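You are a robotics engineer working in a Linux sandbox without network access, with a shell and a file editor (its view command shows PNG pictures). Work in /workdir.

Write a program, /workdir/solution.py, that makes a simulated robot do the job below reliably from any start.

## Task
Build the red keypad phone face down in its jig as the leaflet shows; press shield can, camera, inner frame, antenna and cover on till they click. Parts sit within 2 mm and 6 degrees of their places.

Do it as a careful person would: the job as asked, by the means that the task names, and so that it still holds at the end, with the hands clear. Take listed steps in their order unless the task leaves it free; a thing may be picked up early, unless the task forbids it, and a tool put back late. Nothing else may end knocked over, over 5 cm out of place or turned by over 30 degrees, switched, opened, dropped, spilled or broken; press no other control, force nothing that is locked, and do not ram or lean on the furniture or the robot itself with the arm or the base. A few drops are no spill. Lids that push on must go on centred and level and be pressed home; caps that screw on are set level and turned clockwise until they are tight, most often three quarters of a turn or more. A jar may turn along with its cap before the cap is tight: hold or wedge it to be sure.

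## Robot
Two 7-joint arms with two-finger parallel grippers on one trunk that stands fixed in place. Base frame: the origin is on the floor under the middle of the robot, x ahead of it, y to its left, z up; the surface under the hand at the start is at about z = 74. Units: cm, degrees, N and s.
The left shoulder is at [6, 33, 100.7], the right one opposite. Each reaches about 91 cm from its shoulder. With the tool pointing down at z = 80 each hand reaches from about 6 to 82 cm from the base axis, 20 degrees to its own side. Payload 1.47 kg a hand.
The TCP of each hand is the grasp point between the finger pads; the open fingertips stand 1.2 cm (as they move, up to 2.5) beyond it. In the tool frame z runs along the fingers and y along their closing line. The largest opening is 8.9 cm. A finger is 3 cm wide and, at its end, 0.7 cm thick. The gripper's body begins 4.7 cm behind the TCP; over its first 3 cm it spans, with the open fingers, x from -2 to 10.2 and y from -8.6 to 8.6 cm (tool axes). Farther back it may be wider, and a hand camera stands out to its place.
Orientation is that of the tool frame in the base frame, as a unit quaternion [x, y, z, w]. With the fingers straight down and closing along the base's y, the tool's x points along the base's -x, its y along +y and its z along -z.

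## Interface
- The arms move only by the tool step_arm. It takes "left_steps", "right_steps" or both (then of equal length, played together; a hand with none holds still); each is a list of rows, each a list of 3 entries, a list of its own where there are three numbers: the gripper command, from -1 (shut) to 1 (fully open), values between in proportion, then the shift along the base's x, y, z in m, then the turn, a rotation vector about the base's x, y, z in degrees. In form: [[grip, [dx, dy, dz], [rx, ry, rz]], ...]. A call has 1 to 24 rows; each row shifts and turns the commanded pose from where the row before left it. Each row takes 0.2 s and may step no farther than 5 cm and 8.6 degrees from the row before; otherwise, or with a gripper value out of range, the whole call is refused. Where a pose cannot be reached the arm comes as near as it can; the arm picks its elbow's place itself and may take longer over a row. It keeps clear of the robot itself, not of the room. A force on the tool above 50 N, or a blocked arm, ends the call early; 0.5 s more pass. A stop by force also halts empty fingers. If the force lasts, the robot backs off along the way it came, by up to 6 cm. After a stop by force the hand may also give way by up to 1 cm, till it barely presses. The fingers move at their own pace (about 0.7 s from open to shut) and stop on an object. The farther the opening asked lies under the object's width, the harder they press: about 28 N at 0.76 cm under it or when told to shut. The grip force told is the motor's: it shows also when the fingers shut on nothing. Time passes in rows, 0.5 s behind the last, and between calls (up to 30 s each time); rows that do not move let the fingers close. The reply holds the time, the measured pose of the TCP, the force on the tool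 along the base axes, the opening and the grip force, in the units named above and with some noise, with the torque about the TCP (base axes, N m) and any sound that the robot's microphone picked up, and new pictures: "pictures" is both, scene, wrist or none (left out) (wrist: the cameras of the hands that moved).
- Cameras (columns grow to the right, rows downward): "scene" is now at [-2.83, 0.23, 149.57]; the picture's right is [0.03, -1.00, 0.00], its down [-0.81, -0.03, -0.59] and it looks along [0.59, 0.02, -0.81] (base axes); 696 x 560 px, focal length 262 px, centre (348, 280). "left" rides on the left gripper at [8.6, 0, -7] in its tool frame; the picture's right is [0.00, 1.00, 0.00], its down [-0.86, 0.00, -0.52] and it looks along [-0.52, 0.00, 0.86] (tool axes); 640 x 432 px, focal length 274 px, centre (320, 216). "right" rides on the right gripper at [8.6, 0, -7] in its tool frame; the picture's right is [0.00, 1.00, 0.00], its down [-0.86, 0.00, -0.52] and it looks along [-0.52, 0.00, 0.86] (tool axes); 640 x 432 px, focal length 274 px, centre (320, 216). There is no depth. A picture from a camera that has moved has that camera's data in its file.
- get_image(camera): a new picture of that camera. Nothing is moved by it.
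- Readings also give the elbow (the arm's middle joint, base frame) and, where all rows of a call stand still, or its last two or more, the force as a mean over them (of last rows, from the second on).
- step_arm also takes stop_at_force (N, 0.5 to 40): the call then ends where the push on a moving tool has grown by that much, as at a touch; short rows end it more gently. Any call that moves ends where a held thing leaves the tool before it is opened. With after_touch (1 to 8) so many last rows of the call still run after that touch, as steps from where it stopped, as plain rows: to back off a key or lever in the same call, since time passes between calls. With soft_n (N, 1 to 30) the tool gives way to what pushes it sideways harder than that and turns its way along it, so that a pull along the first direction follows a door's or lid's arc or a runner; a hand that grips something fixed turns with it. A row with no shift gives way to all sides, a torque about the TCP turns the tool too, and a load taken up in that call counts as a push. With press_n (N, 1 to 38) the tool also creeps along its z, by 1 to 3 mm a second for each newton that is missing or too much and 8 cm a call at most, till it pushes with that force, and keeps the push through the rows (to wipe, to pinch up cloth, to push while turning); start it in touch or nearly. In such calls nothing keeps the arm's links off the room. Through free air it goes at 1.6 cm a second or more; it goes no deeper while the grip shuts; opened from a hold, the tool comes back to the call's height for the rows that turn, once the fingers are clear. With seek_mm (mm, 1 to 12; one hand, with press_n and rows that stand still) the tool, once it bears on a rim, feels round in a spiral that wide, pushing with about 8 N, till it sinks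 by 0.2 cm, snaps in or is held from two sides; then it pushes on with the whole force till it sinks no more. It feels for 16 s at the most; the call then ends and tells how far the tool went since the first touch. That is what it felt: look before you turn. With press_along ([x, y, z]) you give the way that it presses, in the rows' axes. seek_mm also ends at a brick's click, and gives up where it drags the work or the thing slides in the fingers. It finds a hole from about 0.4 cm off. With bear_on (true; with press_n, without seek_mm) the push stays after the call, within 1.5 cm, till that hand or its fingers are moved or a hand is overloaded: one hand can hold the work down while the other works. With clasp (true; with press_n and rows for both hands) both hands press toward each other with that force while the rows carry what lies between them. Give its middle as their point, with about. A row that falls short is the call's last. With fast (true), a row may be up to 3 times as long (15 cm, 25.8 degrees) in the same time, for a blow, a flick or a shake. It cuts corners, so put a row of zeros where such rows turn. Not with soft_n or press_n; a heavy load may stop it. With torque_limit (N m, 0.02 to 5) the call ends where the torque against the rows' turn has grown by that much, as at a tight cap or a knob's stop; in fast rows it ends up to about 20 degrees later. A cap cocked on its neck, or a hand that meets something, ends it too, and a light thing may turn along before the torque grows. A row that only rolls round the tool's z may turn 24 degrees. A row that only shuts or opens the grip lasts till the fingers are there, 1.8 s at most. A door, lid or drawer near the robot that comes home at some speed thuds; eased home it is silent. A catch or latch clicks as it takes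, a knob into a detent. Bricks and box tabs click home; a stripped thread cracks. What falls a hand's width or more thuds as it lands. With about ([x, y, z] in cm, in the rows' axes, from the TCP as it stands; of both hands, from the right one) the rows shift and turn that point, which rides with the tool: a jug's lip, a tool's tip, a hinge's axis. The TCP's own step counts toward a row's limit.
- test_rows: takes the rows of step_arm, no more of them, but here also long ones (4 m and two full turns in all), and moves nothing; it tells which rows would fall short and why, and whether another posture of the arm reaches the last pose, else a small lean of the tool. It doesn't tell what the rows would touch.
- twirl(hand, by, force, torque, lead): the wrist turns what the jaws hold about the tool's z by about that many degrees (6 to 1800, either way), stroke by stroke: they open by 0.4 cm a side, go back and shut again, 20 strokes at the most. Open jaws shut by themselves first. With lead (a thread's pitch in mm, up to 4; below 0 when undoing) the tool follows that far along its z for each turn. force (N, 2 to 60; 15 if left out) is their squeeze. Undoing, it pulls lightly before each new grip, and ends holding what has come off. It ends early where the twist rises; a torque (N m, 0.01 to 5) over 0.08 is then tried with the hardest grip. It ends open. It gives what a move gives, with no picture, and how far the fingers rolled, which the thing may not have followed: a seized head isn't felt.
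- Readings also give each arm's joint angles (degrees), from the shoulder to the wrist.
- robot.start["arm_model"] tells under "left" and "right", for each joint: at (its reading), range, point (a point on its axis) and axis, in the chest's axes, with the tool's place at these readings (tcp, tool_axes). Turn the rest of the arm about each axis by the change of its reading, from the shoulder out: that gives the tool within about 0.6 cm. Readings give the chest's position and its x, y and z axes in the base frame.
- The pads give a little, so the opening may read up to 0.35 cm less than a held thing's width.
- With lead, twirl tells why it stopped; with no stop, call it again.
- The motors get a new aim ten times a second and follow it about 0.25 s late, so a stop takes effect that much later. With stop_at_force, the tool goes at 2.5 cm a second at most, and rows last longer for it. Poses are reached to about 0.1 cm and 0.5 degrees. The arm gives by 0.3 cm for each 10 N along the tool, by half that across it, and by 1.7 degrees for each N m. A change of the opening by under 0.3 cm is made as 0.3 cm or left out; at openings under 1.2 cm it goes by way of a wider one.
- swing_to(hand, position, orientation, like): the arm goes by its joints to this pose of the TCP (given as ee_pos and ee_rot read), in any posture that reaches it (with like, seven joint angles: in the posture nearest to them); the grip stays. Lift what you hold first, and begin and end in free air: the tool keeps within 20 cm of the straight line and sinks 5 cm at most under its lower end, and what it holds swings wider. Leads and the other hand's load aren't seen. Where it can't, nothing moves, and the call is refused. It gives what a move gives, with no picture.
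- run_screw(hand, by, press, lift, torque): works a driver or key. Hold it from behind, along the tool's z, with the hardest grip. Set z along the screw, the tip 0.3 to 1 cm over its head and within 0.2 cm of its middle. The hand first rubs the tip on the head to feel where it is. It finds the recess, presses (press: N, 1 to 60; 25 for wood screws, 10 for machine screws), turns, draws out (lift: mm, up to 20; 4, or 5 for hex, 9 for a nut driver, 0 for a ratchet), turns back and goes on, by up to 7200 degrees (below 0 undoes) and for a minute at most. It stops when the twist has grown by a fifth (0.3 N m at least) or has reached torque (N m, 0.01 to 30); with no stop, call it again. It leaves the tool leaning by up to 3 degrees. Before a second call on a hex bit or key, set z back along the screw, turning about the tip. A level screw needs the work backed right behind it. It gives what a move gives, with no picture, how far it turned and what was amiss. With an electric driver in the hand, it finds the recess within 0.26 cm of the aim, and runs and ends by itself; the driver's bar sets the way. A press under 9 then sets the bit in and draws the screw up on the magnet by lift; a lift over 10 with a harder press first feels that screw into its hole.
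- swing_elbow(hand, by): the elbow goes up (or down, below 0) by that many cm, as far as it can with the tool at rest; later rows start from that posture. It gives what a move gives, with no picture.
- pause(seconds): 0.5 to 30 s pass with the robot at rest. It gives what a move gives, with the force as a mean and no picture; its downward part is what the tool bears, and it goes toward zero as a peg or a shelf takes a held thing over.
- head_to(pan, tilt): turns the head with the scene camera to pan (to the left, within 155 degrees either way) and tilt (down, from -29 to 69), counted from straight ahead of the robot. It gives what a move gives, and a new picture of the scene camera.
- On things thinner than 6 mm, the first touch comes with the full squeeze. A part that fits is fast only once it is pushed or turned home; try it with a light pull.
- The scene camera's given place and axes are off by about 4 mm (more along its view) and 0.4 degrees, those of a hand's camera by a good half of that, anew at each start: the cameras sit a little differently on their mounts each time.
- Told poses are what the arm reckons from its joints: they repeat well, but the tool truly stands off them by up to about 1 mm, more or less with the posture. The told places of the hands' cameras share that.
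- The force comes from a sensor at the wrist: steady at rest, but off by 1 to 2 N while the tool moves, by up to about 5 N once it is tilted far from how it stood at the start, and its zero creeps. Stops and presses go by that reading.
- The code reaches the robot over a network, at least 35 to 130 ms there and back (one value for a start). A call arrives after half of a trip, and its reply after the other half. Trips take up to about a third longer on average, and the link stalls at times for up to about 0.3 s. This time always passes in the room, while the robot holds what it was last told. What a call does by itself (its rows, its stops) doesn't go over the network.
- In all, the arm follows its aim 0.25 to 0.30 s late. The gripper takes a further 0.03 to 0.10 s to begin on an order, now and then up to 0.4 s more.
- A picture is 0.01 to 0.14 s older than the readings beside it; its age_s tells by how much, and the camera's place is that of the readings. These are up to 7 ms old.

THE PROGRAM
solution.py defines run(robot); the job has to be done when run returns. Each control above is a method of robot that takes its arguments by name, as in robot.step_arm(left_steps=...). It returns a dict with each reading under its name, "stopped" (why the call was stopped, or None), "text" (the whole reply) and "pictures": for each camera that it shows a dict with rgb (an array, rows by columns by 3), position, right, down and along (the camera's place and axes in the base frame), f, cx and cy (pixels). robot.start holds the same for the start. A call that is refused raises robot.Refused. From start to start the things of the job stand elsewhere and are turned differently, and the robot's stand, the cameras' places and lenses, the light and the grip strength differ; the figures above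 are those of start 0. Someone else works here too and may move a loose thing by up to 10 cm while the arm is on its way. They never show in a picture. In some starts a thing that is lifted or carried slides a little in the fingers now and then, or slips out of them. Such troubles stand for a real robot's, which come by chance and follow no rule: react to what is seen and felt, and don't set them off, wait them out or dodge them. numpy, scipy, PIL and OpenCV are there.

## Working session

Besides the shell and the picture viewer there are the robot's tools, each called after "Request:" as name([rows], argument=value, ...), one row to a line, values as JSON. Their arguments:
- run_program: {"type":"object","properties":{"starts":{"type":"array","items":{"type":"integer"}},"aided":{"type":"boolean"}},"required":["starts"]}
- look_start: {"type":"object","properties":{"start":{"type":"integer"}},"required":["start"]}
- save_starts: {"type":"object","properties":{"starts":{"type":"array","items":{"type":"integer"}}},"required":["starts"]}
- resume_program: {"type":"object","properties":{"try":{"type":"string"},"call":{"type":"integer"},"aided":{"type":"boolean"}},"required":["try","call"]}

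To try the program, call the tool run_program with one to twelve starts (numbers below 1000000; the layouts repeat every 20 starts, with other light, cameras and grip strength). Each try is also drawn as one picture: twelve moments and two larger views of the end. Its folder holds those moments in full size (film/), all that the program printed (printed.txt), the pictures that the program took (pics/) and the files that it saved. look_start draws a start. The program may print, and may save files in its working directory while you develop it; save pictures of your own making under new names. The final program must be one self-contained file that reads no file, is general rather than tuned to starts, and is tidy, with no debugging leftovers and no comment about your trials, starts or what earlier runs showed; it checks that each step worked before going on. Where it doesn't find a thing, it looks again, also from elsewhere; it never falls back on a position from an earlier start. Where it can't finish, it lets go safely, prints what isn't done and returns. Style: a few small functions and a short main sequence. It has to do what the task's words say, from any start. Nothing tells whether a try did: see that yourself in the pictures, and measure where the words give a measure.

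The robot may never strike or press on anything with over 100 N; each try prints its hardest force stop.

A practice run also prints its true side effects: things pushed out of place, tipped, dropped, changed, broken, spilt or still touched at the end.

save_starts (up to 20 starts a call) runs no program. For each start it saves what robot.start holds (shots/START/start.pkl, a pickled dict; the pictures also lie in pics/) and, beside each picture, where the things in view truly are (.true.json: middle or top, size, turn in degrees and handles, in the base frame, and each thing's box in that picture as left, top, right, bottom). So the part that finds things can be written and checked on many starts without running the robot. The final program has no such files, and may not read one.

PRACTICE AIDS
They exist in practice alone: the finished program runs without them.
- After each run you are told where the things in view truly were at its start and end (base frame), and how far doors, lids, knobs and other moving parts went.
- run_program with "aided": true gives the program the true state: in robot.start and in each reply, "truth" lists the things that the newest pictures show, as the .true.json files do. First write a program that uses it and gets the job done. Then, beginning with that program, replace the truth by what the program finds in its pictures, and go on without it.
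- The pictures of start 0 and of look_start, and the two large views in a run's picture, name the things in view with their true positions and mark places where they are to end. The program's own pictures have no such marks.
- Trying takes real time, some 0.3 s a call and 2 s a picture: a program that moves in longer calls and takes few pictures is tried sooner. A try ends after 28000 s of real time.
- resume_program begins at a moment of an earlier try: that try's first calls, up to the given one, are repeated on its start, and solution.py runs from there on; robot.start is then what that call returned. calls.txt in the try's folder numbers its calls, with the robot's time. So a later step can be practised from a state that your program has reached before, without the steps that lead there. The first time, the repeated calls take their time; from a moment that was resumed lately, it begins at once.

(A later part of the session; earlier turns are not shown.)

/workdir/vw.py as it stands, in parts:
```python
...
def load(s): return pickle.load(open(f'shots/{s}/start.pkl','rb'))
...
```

View /workdir/v/a.png

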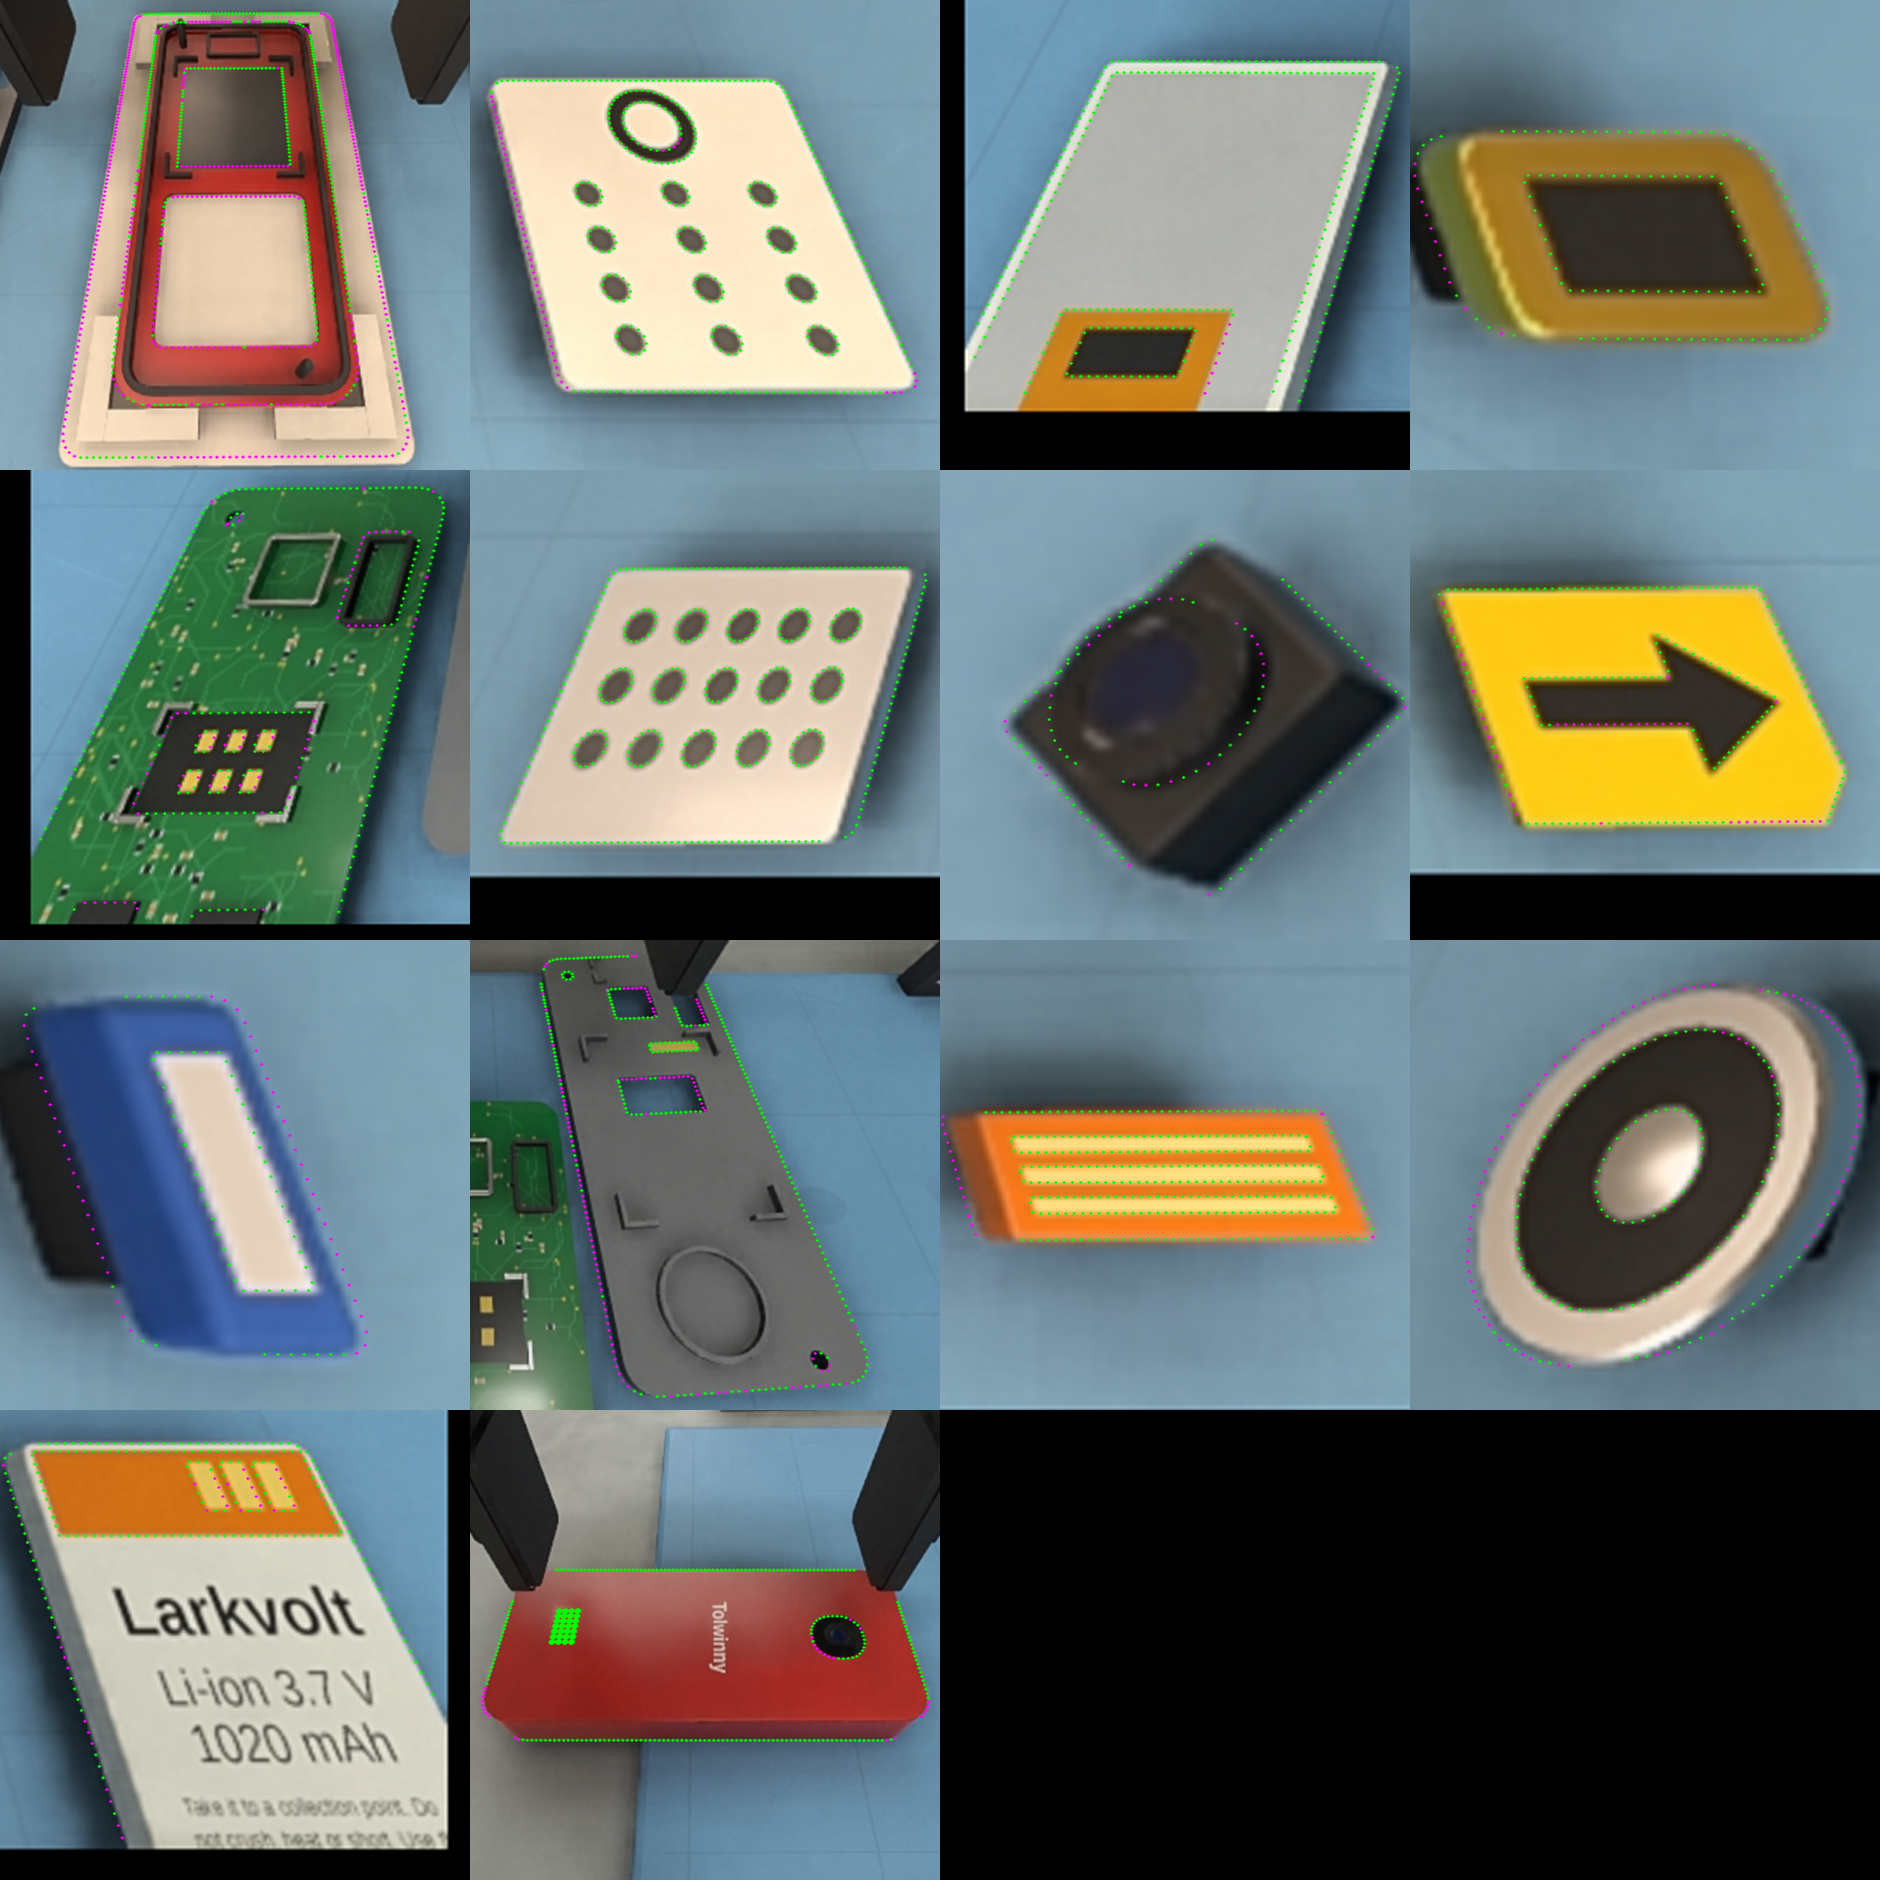

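```bash
cd /workdir; ls -la; ls src runs; wc -l src/*.py *.py
```

```text
total 71408
drwxr-xr-x  8 agent agent     4096 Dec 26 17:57 .
drwxr-xr-x 22 root  root      4096 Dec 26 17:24 ..
-rw-r--r--  1 agent agent     3360 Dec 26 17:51 cal0.py
-rw-r--r--  1 agent agent     1586 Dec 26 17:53 cal1.py
-rw-r--r--  1 agent agent      208 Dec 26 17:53 cal_l.npy
-rw-r--r--  1 agent agent      208 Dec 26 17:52 cal_r.npy
-rw-r--r--  1 agent agent 73035246 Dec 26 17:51 d2.pkl
-rw-r--r--  1 agent agent     1951 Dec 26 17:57 dv.py
-rw-r--r--  1 agent agent     1340 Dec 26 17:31 lib0.py
-rw-r--r--  1 agent agent      989 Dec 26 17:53 og.py
drwxr-xr-x  2 agent agent     4096 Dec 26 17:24 pics
-rw-r--r--  1 agent agent     2507 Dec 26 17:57 poses2.pkl
drwxr-xr-x  7 agent agent     4096 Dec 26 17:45 runs
drwxr-xr-x 22 agent agent     4096 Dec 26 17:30 shots
-rw-r--r--  1 agent agent     3448 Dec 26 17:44 solution.py
drwxr-xr-x  2 agent agent     4096 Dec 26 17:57 src
drwxr-xr-x  3 agent agent     4096 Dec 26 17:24 start0
-rw-r--r--  1 agent agent     1378 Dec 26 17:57 t1.py
-rw-r--r--  1 agent agent      468 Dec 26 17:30 truth.py
drwxr-xr-x  2 agent agent     4096 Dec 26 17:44 v
-rw-r--r--  1 agent agent      164 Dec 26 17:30 vw.py
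runs:
002_start3
003_start3
004_start3
005_start3
006_start2

src:
a_shapes.py
b_models.py
c_vision.py
   78 src/a_shapes.py
   50 src/b_models.py
  143 src/c_vision.py
   57 cal0.py
   28 cal1.py
   34 dv.py
   26 lib0.py
   18 og.py
   65 solution.py
   19 t1.py
   11 truth.py
    3 vw.py
  532 total
```

```bash
cd /workdir; cat src/a_shapes.py src/b_models.py
```

```text
"""Builds the red keypad phone in its jig.

Every part is described by its outline and print. Template matching finds a part, and fitting the
description's edges to pictures of a hand camera measures it. Lengths are in cm, angles in degrees.
A part's own frame has x towards the phone's earpiece end, y to the left and z = 0 in its top face.
"""
import cv2
import numpy as np
from scipy.spatial.transform import Rotation

# ---------------------------------------------------------------- what the parts look like

MAT, WHITE, BLACK = (100, 145, 185), (220, 215, 200), (35, 35, 35)
RED, GREEN, BLUE = (175, 40, 38), (35, 105, 55), (50, 85, 170)
GOLD, YELLOW, ORANGE = (205, 170, 70), (235, 195, 45), (220, 120, 40)
GREY, SILVER, CREAM = (100, 100, 100), (180, 180, 180), (240, 200, 120)


def box(x, y, long, wide, radius=0.0):
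    """The corners of a rounded rectangle, counter-clockwise."""
    arc = np.linspace(0, np.pi / 2, 7 if radius else 1)
    corners = []
    for k, sign in enumerate(((1, 1), (-1, 1), (-1, -1), (1, -1))):
        middle = np.array([x, y]) + np.array(sign) * (np.array([long, wide]) / 2 - radius)
        corners.append(middle + radius * np.c_[np.cos(arc + k * np.pi / 2), np.sin(arc + k * np.pi / 2)])
    return np.vstack(corners)


def disc(x, y, diameter):
    return box(x, y, diameter, diameter, diameter / 2)


def patch(polygon, colour, z=0.0, depth=0.0):
    """A flat print (no depth), a solid that reaches down from z, or a hole (no colour)."""
    return np.array(polygon, float), colour, z, depth


class Shape:
    """Patches, the first being the body, and points along their edges."""

    def __init__(self, *patches):
        self.patches = patches
        self.size = np.ptp(patches[0][0], axis=0)
        self.height = patches[0][3]
        spacing = np.clip(self.size.max() / 50, 0.06, 0.14)
        rows = []
        for index, (polygon, colour, z, depth) in enumerate(patches):
            points, normals = along_edges(polygon, spacing)
            tone = np.zeros((len(points), 3))
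            if not depth:
                tone = self.colour_at(points + 0.03 * normals) - self.colour_at(points - 0.03 * normals)
            ones = np.ones(len(points))
            rows.append(np.c_[points, z * ones, normals * (1 if colour else -1), depth * ones, tone, index * ones])
        rows = np.vstack(rows)
        rows = rows[(rows[:, 5] > 0) | rows[:, 6:9].any(axis=1)]
        self.points, self.normals = rows[:, :3], np.c_[rows[:, 3:5], np.zeros(len(rows))]
        self.depths, self.index = rows[:, 5], rows[:, 9]
        self.tones = rows[:, 6:9] / np.maximum(np.linalg.norm(rows[:, 6:9], axis=1, keepdims=True), 1)

    def colour_at(self, points):
        colours = np.tile(np.array(MAT, float), (len(points), 1))
        for polygon, colour, _, _ in self.patches:
            inside = [cv2.pointPolygonTest(polygon.astype('f4'), tuple(p), False) > 0 for p in points]
            colours[inside] = colour or MAT
        return colours


def along_edges(polygon, spacing):
    """Evenly spaced points on a polygon and their outward normals."""
    sides = np.roll(polygon, -1, axis=0) - polygon
    lengths = np.linalg.norm(sides, axis=1)
    ends = np.cumsum(lengths)
    count = max(8, 4 * round(ends[-1] / spacing / 4))
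    at = (np.arange(count) + 0.5) * ends[-1] / count
    side = np.searchsorted(ends, at)
    tangents = sides[side] / lengths[side, None]
    return polygon[side] + tangents * (at - ends[side] + lengths[side])[:, None], tangents[:, ::-1] * (1, -1)


PIN_HOLES = ((5.3, 1.8), (-5.65, -1.55))
SHAPES = {
    'jig': Shape(patch(box(0, 0, 14.6, 7.6, 0.5), WHITE, -0.16, 0.6),
                 patch(box(0, 0, 12.6, 5.6, 0.8), RED, 0.25, 0.4),
                 patch(box(2.1, 0, 4.1, 3.4), BLACK),
                 patch(box(-3.0, 0, 4.2, 4.04, 0.3), None, 0, 0.16)),
    'keymat': Shape(patch(box(0, 0, 4.6, 4.5, 0.2), WHITE, 0, 0.15),
                    patch(disc(1.5, 0, 1.26), BLACK), patch(disc(1.5, 0, 0.84), WHITE),
                    *[patch(disc(0.39 - 0.69 * i, 1.25 * j, 0.37), GREY) for i in range(4) for j in (-1, 0, 1)]),
    'screen': Shape(patch(box(0, 0, 4.6, 3.8, 0.1), WHITE, 0, 0.3),
                    patch(box(0, 0, 4.3, 3.5), SILVER),
                    patch(box(-1.33, 0, 1.64, 2.0), ORANGE), patch(box(-0.91, 0, 0.45, 1.26), BLACK)),
    'earpiece': Shape(patch(box(0, 0, 0.9, 1.6, 0.25), GOLD, 0, 0.4), patch(box(0, 0, 0.5, 1.0), BLACK)),
    'main board': Shape(patch(box(0, 0, 11.96, 4.96, 0.6), GREEN, 0, 0.12),
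                        patch(box(0.8, 0, 1.5, 2.5), BLACK),
                        *[patch(box(0.8 + i, 0.5 * j, 0.32, 0.26), GOLD) for i in (-0.3, 0.3) for j in (-1, 0, 1)],
                        patch(box(-1.55, 0.95, 0.9, 0.9), BLACK, 0.05, 0.05),
                        patch(box(-1.5, -0.9, 0.6, 1.0), BLACK, 0.05, 0.05),
                        patch(box(3.95, -1.7, 1.8, 1.0, 0.15), BLACK, 0.25, 0.25),
                        patch(box(-3.8, 0, 2.3, 3.1), GOLD),
                        patch(box(-3.85, 0.55, 1.1, 1.1), BLACK, 0.05, 0.05),
                        patch(box(-3.85, -0.65, 0.9, 0.7), BLACK, 0.05, 0.05),
                        *[patch(disc(x, y, 0.34), None, 0, 0.12) for x, y in PIN_HOLES]),
    'shield can': Shape(patch(box(0, 0, 2.2, 3.0, 0.1), SILVER, 0, 0.3),
                        *[patch(disc(0.1 + 0.5 * i, 0.5 * j, 0.28), GREY) for i in (-1, 0, 1) for j in range(-2, 3)]),
    'camera': Shape(patch(box(0, 0, 1.2, 1.2, 0.05), BLACK, 0, 0.6), patch(disc(0, 0, 0.84), BLACK, 0.3, 0.3)),
    'sim card': Shape(patch([(0.75, 1.25), (-0.75, 1.25), (-0.75, -0.95), (-0.45, -1.25), (0.75, -1.25)],
                            YELLOW, 0, 0.08),
                      patch([(0, -1.0), (0.45, -0.25), (0.15, -0.25), (0.15, 0.88), (-0.15, 0.88),
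                             (-0.15, -0.25), (-0.45, -0.25)], BLACK)),
    'motor': Shape(patch(box(0, 0, 1.5, 0.7, 0.12), BLUE, 0, 0.65), patch(box(0, 0, 1.0, 0.36), WHITE)),
    'inner frame': Shape(patch(box(0, 0, 12.1, 5.1, 0.6), GREY, 0, 0.55),
                         patch(box(4.1, 0, 1.28, 1.28, 0.1), None, 0, 0.1),
                         patch(box(3.9, -1.7, 1.64, 0.84, 0.1), None, 0, 0.1),
                         patch(box(0.8, 0, 1.16, 2.16, 0.1), None, 0, 0.1),
                         patch(box(2.35, -0.8, 0.3, 1.4), GOLD),
                         *[patch(disc(x, y, 0.34), BLACK) for x, y in PIN_HOLES]),
    'antenna': Shape(patch(box(0, 0, 0.8, 2.6, 0.05), ORANGE, 0, 0.5),
                     *[patch(box(x, 0, 0.1, 2.2), CREAM) for x in (-0.19, 0, 0.19)]),
    'loudspeaker': Shape(patch(disc(0, 0, 2.0), SILVER, 0, 0.36),
                         patch(disc(0, 0, 1.48), BLACK), patch(disc(0, 0, 0.6), SILVER)),
    'battery': Shape(patch(box(0, 0, 5.2, 3.6, 0.2), WHITE, 0, 0.5),
                     patch(box(2.0, 0, 1.0, 3.4), ORANGE),
                     *[patch(box(2.08, y, 0.58, 0.28), CREAM) for y in (-0.33, -0.74, -1.15)]),
    'cover': Shape(patch(box(0, 0, 12.6, 5.6, 0.8), RED, 0, 1.5),
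                   patch(box(4.1, 0, 1.6, 1.6, 0.7), BLACK),
                   *[patch(disc(-4.4 + x, 0.4 + 0.2 * j, 0.12), BLACK) for x in (-0.3, -0.1, 0.1, 0.3) for j in range(-3, 4)]),
}
```

```bash
cd /workdir; cat src/c_vision.py dv.py t1.py
```

```text
# ---------------------------------------------------------------- poses and pictures


def pose(position=(0, 0, 0), turn=(0, 0, 0)):
    """A 4 x 4 pose from a position and a rotation vector."""
    matrix = np.eye(4)
    matrix[:3, :3] = Rotation.from_rotvec(np.array(turn, float), degrees=True).as_matrix()
    matrix[:3, 3] = position
    return matrix


def flat(position, yaw=0.0):
    return pose(position, (0, 0, yaw))


def apply(matrix, points):
    return points @ matrix[:3, :3].T + matrix[:3, 3]


def turn_of(matrix):
    return Rotation.from_matrix(matrix[:3, :3]).as_rotvec(degrees=True)


def yaw_of(matrix):
    return np.degrees(np.arctan2(matrix[1, 0], matrix[0, 0]))


def tilt_of(matrix):
    return np.degrees(np.arccos(min(1.0, matrix[2, 2])))


inv = np.linalg.inv


class View:
    """A picture, its camera's pose, and boxes (pose, low corner, high corner) that block the sight."""

    def __init__(self, picture, mount=np.eye(4), blinds=()):
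        self.rgb = cv2.GaussianBlur(picture['rgb'].astype('f4'), (0, 0), 0.6)
        self.told = pose(picture['position'])
        self.told[:3, :3] = Rotation.from_matrix(np.c_[picture['right'], picture['down'], picture['along']]).as_matrix()
        self.camera = self.told @ mount
        self.focal, self.centre = picture['f'], np.array([picture['cx'], picture['cy']]) - 0.5
        self.blinds = list(blinds)

    def project(self, points, camera=None):
        local = apply(inv(self.camera if camera is None else camera), points)
        return self.focal * local[..., :2] / np.maximum(local[..., 2:], 1e-3) + self.centre

    def sees(self, points):
        pixels = self.project(points)
        seen = ((pixels > 3) & (pixels < np.array(self.rgb.shape[1::-1]) - 4)).all(axis=-1)
        for frame, low, high in self.blinds:
            eye = apply(inv(frame), self.camera[:3, 3])
            ray = apply(inv(frame), points) - eye + 1e-9
            one, other = (low - eye) / ray, (high - eye) / ray
            enters, leaves = np.minimum(one, other).max(axis=-1), np.maximum(one, other).min(axis=-1)
            seen &= (enters > leaves) | (enters > 1) | (leaves < 0)
        return seen

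    def sample(self, pixels):
        pixels = pixels.astype('f4')
        return cv2.remap(self.rgb, pixels[..., 0], pixels[..., 1], cv2.INTER_LINEAR, borderMode=cv2.BORDER_REPLICATE)


def visible_edges(shape, place, view):
    """The edge points that a view shows: in the part's frame, as pixels, their normals there, their numbers."""
    eye = apply(inv(place), view.camera[:3, 3])
    points = shape.points.copy()
    wall_shows = ((eye - points) * shape.normals).sum(axis=1) > 0
    points[:, 2] -= shape.depths * wall_shows
    numbers = np.flatnonzero(view.sees(apply(place, points)))
    points = points[numbers]
    pixels = view.project(apply(place, points))
    tangents = view.project(apply(place, points + 0.01 * np.cross((0, 0, 1), shape.normals[numbers]))) - pixels
    normals = tangents[:, ::-1] * (-1, 1) / np.linalg.norm(tangents, axis=1, keepdims=True)
    return points, pixels, normals, numbers


def edge_strength(view, pixels, normals, tones):
    """How fast the colour changes along the normals: in the print's sense, or in any for an outline."""
    change = view.sample(pixels + 0.7 * normals[:, None]) - view.sample(pixels - 0.7 * normals[:, None])
    printed = tones.any(axis=1)[:, None]
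    return np.where(printed, np.einsum('ijk,ik->ij', change, tones), np.linalg.norm(change, axis=2))


def match_edges(shape, place, view, reach):
    """Pairs edge points with the nearest strong edges of the picture, up to reach pixels off."""
    points, pixels, normals, numbers = visible_edges(shape, place, view)
    if not len(points):
        return points, pixels, normals, np.zeros(0), numbers
    offsets = np.arange(-reach - 0.5, reach + 0.6, 0.5)
    strength = edge_strength(view, pixels[:, None] + offsets[:, None] * normals[:, None], normals, shape.tones[numbers])
    before, here, after = strength[:, :-2], strength[:, 1:-1], strength[:, 2:]
    peaks = np.where((here > before) & (here >= after), here * np.exp(-(offsets[1:-1] / reach) ** 2), 0)
    best = np.arange(len(points)), peaks.argmax(axis=1)
    bend = np.minimum(before[best] - 2 * here[best] + after[best], -1e-6)
    shift = offsets[1:-1][best[1]] + 0.25 * np.clip((before[best] - after[best]) / bend, -1, 1)
    weights = np.clip((here[best] - 6) / 24, 0, 1) * (peaks[best] > 0)
    return points, pixels + shift[:, None] * normals, normals, weights, numbers


def fit(shape, guess, views, spread, mount_spread=(0,) * 6, reaches=(4, 3, 2, 1.5, 1.5)):
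    """Fits a pose to the views. spread tells how far it may lie from the guess (3 shifts, 3 turns, in
    the part's axes), mount_spread how far the camera may sit from where the views have it.
    Returns the pose, the share of edge points that agree with it, and the change to the camera."""
    spread = np.r_[spread, mount_spread, [0.008] * 3 * len(views)]
    free = np.flatnonzero(spread)

    def unpack(values):
        full = np.zeros(len(spread))
        full[free] = values * spread[free]
        mount = pose(full[6:9], full[9:12])
        cameras = [pose(shake) @ camera @ mount for shake, camera in zip(full[12:].reshape(-1, 3), told)]
        return guess @ pose(full[:3], full[3:6]), cameras, mount

    def misses(values):
        place, cameras, _ = unpack(values)
        return np.concatenate([((view.project(apply(place, points), camera) - targets) * normals).sum(axis=1)
                               for view, camera, (points, targets, normals, _, _) in zip(views, cameras, matches)])

    told = [view.camera for view in views]
    values = np.zeros(len(free))
    for reach in reaches:
        place, cameras, _ = unpack(values)
        for view, camera in zip(views, cameras):
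            view.camera = camera
        matches = [match_edges(shape, place, view, reach) for view in views]
        strengths = np.concatenate([match[3] for match in matches])
        miss = misses(values)
        slopes = np.array([misses(values + step) - miss for step in 1e-3 * np.eye(len(free))]).T / 1e-3
        step = np.zeros(len(free))
        for _ in range(5):
            weights = strengths / (1 + ((miss + slopes @ step) / (0.25 * reach)) ** 2) / 0.6 ** 2
            step = -np.linalg.solve(slopes.T * weights @ slopes + np.eye(len(free)), slopes.T * weights @ miss + values)
        values = values + step
    for view, camera in zip(views, told):
        view.camera = camera
    agree = (strengths > 0.1) & (np.abs(misses(values)) < 0.7)
    place, _, mount = unpack(values)
    return place, agree.sum() / max(len(agree), 20), mount

import pickle,glob,re
for f in sorted(glob.glob('/workdir/src/[abc]_*.py')): exec(compile(open(f).read(),f,'exec'))
np.set_printoptions(precision=3,suppress=True,linewidth=200)
def save(name,rgb): cv2.imwrite(f'/workdir/v/{name}.png',np.clip(rgb,0,255).astype('uint8')[...,::-1])
def overlay(shape,place,view,size=450,margin=8):
    pts,px,nr,num=visible_edges(shape,place,view)
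    allpx=view.project(apply(place,shape.points)); allpx=np.clip(allpx,0,[640,432])
    lo=allpx.min(0)-margin; hi=allpx.max(0)+margin; s=size/(hi-lo).max(); c=(lo+hi)/2
    M=np.array([[-s,0,size/2+s*c[0]],[0,-s,size/2+s*c[1]]])
    im=cv2.warpAffine(np.clip(view.rgb,0,255).astype('uint8'),M,(size,size),flags=cv2.INTER_CUBIC)
    if len(pts):
      _,tg,nr,w,_=match_edges(shape,place,view,1.5)
      for p,t,ww in zip(px,tg,w):
        q=M@np.r_[p,1]; ok=ww>.1 and np.linalg.norm(t-p)<.7
        cv2.circle(im,(int(q[0]*16),int(q[1]*16)),14,(0,255,0) if ok else (255,0,255),-1,cv2.LINE_AA,4)
    return im
def grid(ims,n):
    ims=list(ims); ims+=[np.zeros_like(ims[0])]*(-len(ims)%n)
    return np.vstack([np.hstack(ims[i:i+n]) for i in range(0,len(ims),n)])
def tip(gap): return np.interp(gap,[0,1.2,2,3,4,5,5.6,7,8.9],[2.48,2.54,2.55,2.52,2.45,2.33,2.24,1.92,1.25])
def fblinds(tool,gap):
    out=[]
    for s in (1,-1):
        for lo,hi in (((-1.6,gap/2-.1,-3),(1.6,gap/2+.8,tip(gap)+.1)),((-1.6,gap/2,-6),(1.6,gap/2+1.5,tip(gap)-1.5)),((-1.8,gap/2-1,-6),(1.8,9,tip(gap)-4))):
            a=np.array([lo,hi],float); a[:,1]*=s; out.append((tool,a.min(0),a.max(0)))
    out.append((tool,np.array([-3,-9,-20.]),np.array([3,9,-4.5])))
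    return out
def dataset(fn):
    d=pickle.load(open(fn,'rb')); V={}
    for k,p in d.items():
        c=np.load('/workdir/cal_%s.npy'%p['side'][0]); m=pose(c[:3],-np.degrees(c[3:6]))
        T=pose(p['tcp']); T[:3,:3]=Rotation.from_quat(p['q']).as_matrix()
        V[k]=View(p,m,fblinds(T,8.9)); V[k].side=p['side']
    return V
from dv import *
import time
V=dataset('d2.pkl')
G={'jig':((49,-6.04,75.28),0,'r'),'keymat':((37.95,-16.54,75.69),0,'r'),'screen':((36,12.5,75.65),0,'l'),'earpiece':((46.92,-24.54,75.62),0,'r'),'main board':((49.5,12.5,75.458),0,'l'),'shield can':((53.95,-16.54,75.327),0,'r'),'camera':((33.7,-8.9,75.1),53,'r'),'sim card':((39.45,-25.04,75.3),0,'r'),'motor':((53.9,-24.54,75.87),0,'r'),'inner frame':((55.1,7,75.15),3,'l'),'antenna':((53.9,-32.04,75.72),0,'r'),'loudspeaker':((46.95,-16.54,75.62),0,'r'),'battery':((36,4,75.83),0,'l'),'cover':((46.4,26,76.13),-90,'l')}
def near(n,side,P,dist=14.5):
    S=SHAPES[n]; out=[]
    for k,v in V.items():
        if v.side[0]!=side: continue
        if np.linalg.norm(v.camera[:3,3]-P[:3,3])<dist and v.sees(apply(P,S.points)).mean()>.5: out.append(k)
    return out
if __name__=='__main__':
  ims=[];out={}
  for n,(p,yaw,side) in G.items():
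    P=flat(p,yaw); ks=near(n,side,P); t=time.time()
    P,q,_=fit(SHAPES[n],P,[V[k] for k in ks],(.3,.3,.3,0,0,3 if n!='loudspeaker' else 0),reaches=(4,4,3,3,2,1.5,1.5))
    print(n,len(ks),P[:3,3],yaw_of(P).round(2),q.round(2),round(time.time()-t,2)); out[n]=P
    ks.sort(key=lambda k:abs(np.linalg.norm((V[k].camera[:3,3]-P[:3,3])[:2])-8)+10*(not k.split('_')[3]=='0'))
    ims.append(overlay(SHAPES[n],P,V[ks[0]],470))
  save('a',grid(ims,4)); pickle.dump(out,open('poses2.pkl','wb'))
```

```bash
cd /workdir; cat solution.py lib0.py; python -c "
import pickle
d=pickle.load(open('d2.pkl','rb'));print(list(d))"; ls start0/pics shots/0 shots/0/pics runs/006_start2
```

```text
import numpy as np, pickle, time
from scipy.spatial.transform import Rotation as Rot
DOWN = Rot.from_quat([0,1,0,0])
def ori(yaw=0., tilt=0.):
    return Rot.from_euler('z',yaw,degrees=True)*Rot.from_euler('y',-tilt,degrees=True)*DOWN
class Arm:
    def __init__(s, robot, side):
        s.r=robot; s.side=side; s.last=robot.start
        s.p=np.array(robot.start[side+'_ee_pos'],float); s.R=Rot.from_quat(robot.start[side+'_ee_rot']); s.g=1.0
    def take(s,rep):
        s.last=rep
        s.p=np.array(rep[s.side+'_ee_pos'],float); s.R=Rot.from_quat(rep[s.side+'_ee_rot'])
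    def go(s,p=None,R=None,g=None,step=4.0,pics=None,hold=0,**kw):
        p=s.p if p is None else np.array(p,float); R=s.R if R is None else R
        if g is not None: s.g=g
        d=p-s.p; rv=np.degrees((R*s.R.inv()).as_rotvec())
        n=int(max(1,np.ceil(np.linalg.norm(d)/step),np.ceil(np.linalg.norm(rv)/8)))
        rows=[[s.g,list(d/n/100),list(rv/n)]]*n+[[s.g,[0,0,0],[0,0,0]]]*hold
        while rows:
            k=dict(kw)
            if pics and len(rows)<=24: k['pictures']=pics
            rep=s.r.step_arm(**{s.side+'_steps':rows[:24]},**k); rows=rows[24:]
            if rep['stopped']: print('stopped',rep['stopped']); break
        s.take(rep); return rep
    def cam_to(s,c,R,**k):
        return s.go(np.array(c)-R.apply([8.6,0,-7]),R,**k)
np.set_printoptions(precision=3,suppress=True,linewidth=200)
def run(robot):
    L=Arm(robot,'left'); A=Arm(robot,'right')
    out={}
    T={t['name']:np.array(t['centre']) for t in robot.start['truth']}
    def shot(H,n):
        p=robot.get_image(camera=H.side)['pictures'][H.side]; p.pop('truth',None); out[n]=p; p['tcp']=H.p; p['q']=H.R.as_quat(); p['side']=H.side
    def rz(yaw): return Rot.from_euler('z',yaw,degrees=True)
    def series(H,items,yaw,tilt,back,z):
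        H.go(np.r_[H.p[:2],90]); 
        H.go(np.r_[H.p[:2],90],ori(yaw,tilt))
        for n,c in items:
            R=ori(yaw,tilt)
            cam=np.array(c,float)-rz(yaw).apply([back,0,0])
            p=cam-R.apply([8.6,0,-7]); p[2]=z
            if np.linalg.norm(p-H.p)>8 or H.p[2]>z+2: H.go(np.r_[H.p[:2],z+3]); H.go(p+[0,0,3],R)
            H.go(p,R,hold=1); shot(H,f'{n}_{H.side[0]}_{yaw}_{tilt}_{back}')
            if np.linalg.norm(H.p-p)>.3: print('short',n,yaw,tilt,H.p-p)
    sh=T['red face shell']
    L.go([35,45,105],ori())
    shell=[('shellA',sh+[-4,0,0]),('shellB',sh),('shellC',sh+[4,0,0])]
    small=[(n.split()[-1],T[n]) for n in ('square camera','white keymat','yellow sim card','gold earpiece','round loudspeaker','shield can','blue vibration motor','orange antenna')]
    series(A,small+shell,0,0,0,79.6)
    series(A,shell+small[::-1],0,0,7,79.2)
    series(A,small+shell,0,30,4.5,79.4)
    series(A,shell,-90,30,5,79.4)
    series(A,small[::-1],-90,30,4,79.4)
    series(A,shell,-90,0,0,79.6)
    series(A,shell,55,30,5,79.4)
    A.go(np.r_[A.p[:2],95]); A.go([35,-50,105],ori())
    b=T['green main board']; f=T['grey inner frame']; c=T['red battery cover']
    big=[('screen',T['small screen']),('battery',T['white battery pack'])]+[('frame'+k,f+[d,0,0]) for k,d in zip('ABC',(-4,0,4))]+[('board'+k,b+[d,0,0]) for k,d in zip('CBA',(4,0,-4))]+[('cover',c)]
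    series(L,big,0,0,0,79.4)
    series(L,big[::-1]+shell[1:2],0,0,7,79.2)
    series(L,big,0,30,4.5,79.2)
    series(L,big[::-1],-90,30,5,79.2)
    series(L,big[-1:],-90,0,0,79.4)
    L.go(np.r_[L.p[:2],95])
    pickle.dump(out,open('d.pkl','wb'))
import numpy as np, pickle, time
from scipy.spatial.transform import Rotation as Rot
DOWN = Rot.from_quat([0,1,0,0])
def ori(yaw=0., tilt=0.):
    return Rot.from_euler('z',yaw,degrees=True)*Rot.from_euler('y',-tilt,degrees=True)*DOWN
class Arm:
    def __init__(s, robot, side):
        s.r=robot; s.side=side; s.last=robot.start
        s.p=np.array(robot.start[side+'_ee_pos'],float); s.R=Rot.from_quat(robot.start[side+'_ee_rot']); s.g=1.0
    def take(s,rep):
        s.last=rep
        s.p=np.array(rep[s.side+'_ee_pos'],float); s.R=Rot.from_quat(rep[s.side+'_ee_rot'])
    def go(s,p=None,R=None,g=None,step=4.0,pics=None,hold=0,**kw):
        p=s.p if p is None else np.array(p,float); R=s.R if R is None else R
        if g is not None: s.g=g
        d=p-s.p; rv=np.degrees((R*s.R.inv()).as_rotvec())
        n=int(max(1,np.ceil(np.linalg.norm(d)/step),np.ceil(np.linalg.norm(rv)/8)))
        rows=[[s.g,list(d/n/100),list(rv/n)]]*n+[[s.g,[0,0,0],[0,0,0]]]*hold
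        while rows:
            k=dict(kw)
            if pics and len(rows)<=24: k['pictures']=pics
            rep=s.r.step_arm(**{s.side+'_steps':rows[:24]},**k); rows=rows[24:]
            if rep['stopped']: print('stopped',rep['stopped']); break
        s.take(rep); return rep
    def cam_to(s,c,R,**k):
        return s.go(np.array(c)-R.apply([8.6,0,-7]),R,**k)
['camera_r_0_0_0', 'keymat_r_0_0_0', 'card_r_0_0_0', 'earpiece_r_0_0_0', 'loudspeaker_r_0_0_0', 'can_r_0_0_0', 'motor_r_0_0_0', 'antenna_r_0_0_0', 'shellA_r_0_0_0', 'shellB_r_0_0_0', 'shellC_r_0_0_0', 'shellA_r_0_0_7', 'shellB_r_0_0_7', 'shellC_r_0_0_7', 'antenna_r_0_0_7', 'motor_r_0_0_7', 'can_r_0_0_7', 'loudspeaker_r_0_0_7', 'earpiece_r_0_0_7', 'card_r_0_0_7', 'keymat_r_0_0_7', 'camera_r_0_0_7', 'camera_r_0_30_4.5', 'keymat_r_0_30_4.5', 'card_r_0_30_4.5', 'earpiece_r_0_30_4.5', 'loudspeaker_r_0_30_4.5', 'can_r_0_30_4.5', 'motor_r_0_30_4.5', 'antenna_r_0_30_4.5', 'shellA_r_0_30_4.5', 'shellB_r_0_30_4.5', 'shellC_r_0_30_4.5', 'shellA_r_-90_30_5', 'shellB_r_-90_30_5', 'shellC_r_-90_30_5', 'antenna_r_-90_30_4', 'motor_r_-90_30_4', 'can_r_-90_30_4', 'loudspeaker_r_-90_30_4', 'earpiece_r_-90_30_4', 'card_r_-90_30_4', 'keymat_r_-90_30_4', 'camera_r_-90_30_4', 'shellA_r_-90_0_0', 'shellB_r_-90_0_0', 'shellC_r_-90_0_0', 'shellA_r_55_30_5', 'shellB_r_55_30_5', 'shellC_r_55_30_5', 'screen_l_0_0_0', 'battery_l_0_0_0', 'frameA_l_0_0_0', 'frameB_l_0_0_0', 'frameC_l_0_0_0', 'boardC_l_0_0_0', 'boardB_l_0_0_0', 'boardA_l_0_0_0', 'cover_l_0_0_0', 'cover_l_0_0_7', 'boardA_l_0_0_7', 'boardB_l_0_0_7', 'boardC_l_0_0_7', 'frameC_l_0_0_7', 'frameB_l_0_0_7', 'frameA_l_0_0_7', 'battery_l_0_0_7', 'screen_l_0_0_7', 'shellB_l_0_0_7', 'screen_l_0_30_4.5', 'battery_l_0_30_4.5', 'frameA_l_0_30_4.5', 'frameB_l_0_30_4.5', 'frameC_l_0_30_4.5',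 'boardC_l_0_30_4.5', 'boardB_l_0_30_4.5', 'boardA_l_0_30_4.5', 'cover_l_0_30_4.5', 'cover_l_-90_30_5', 'boardA_l_-90_30_5', 'boardB_l_-90_30_5', 'boardC_l_-90_30_5', 'frameC_l_-90_30_5', 'frameB_l_-90_30_5', 'frameA_l_-90_30_5', 'battery_l_-90_30_5', 'screen_l_-90_30_5', 'cover_l_-90_0_0']
runs/006_start2:
calls.txt
d.pkl
film
film.png
pics
printed.txt
solution.py

shots/0:
pics
start.pkl

shots/0/pics:
000_left.json
000_left.png
000_left.true.json
000_right.json
000_right.png
000_right.true.json
000_scene.json
000_scene.png
000_scene.true.json

start0/pics:
000_left.json
000_left.png
000_right.json
000_right.png
000_scene.json
000_scene.png
```

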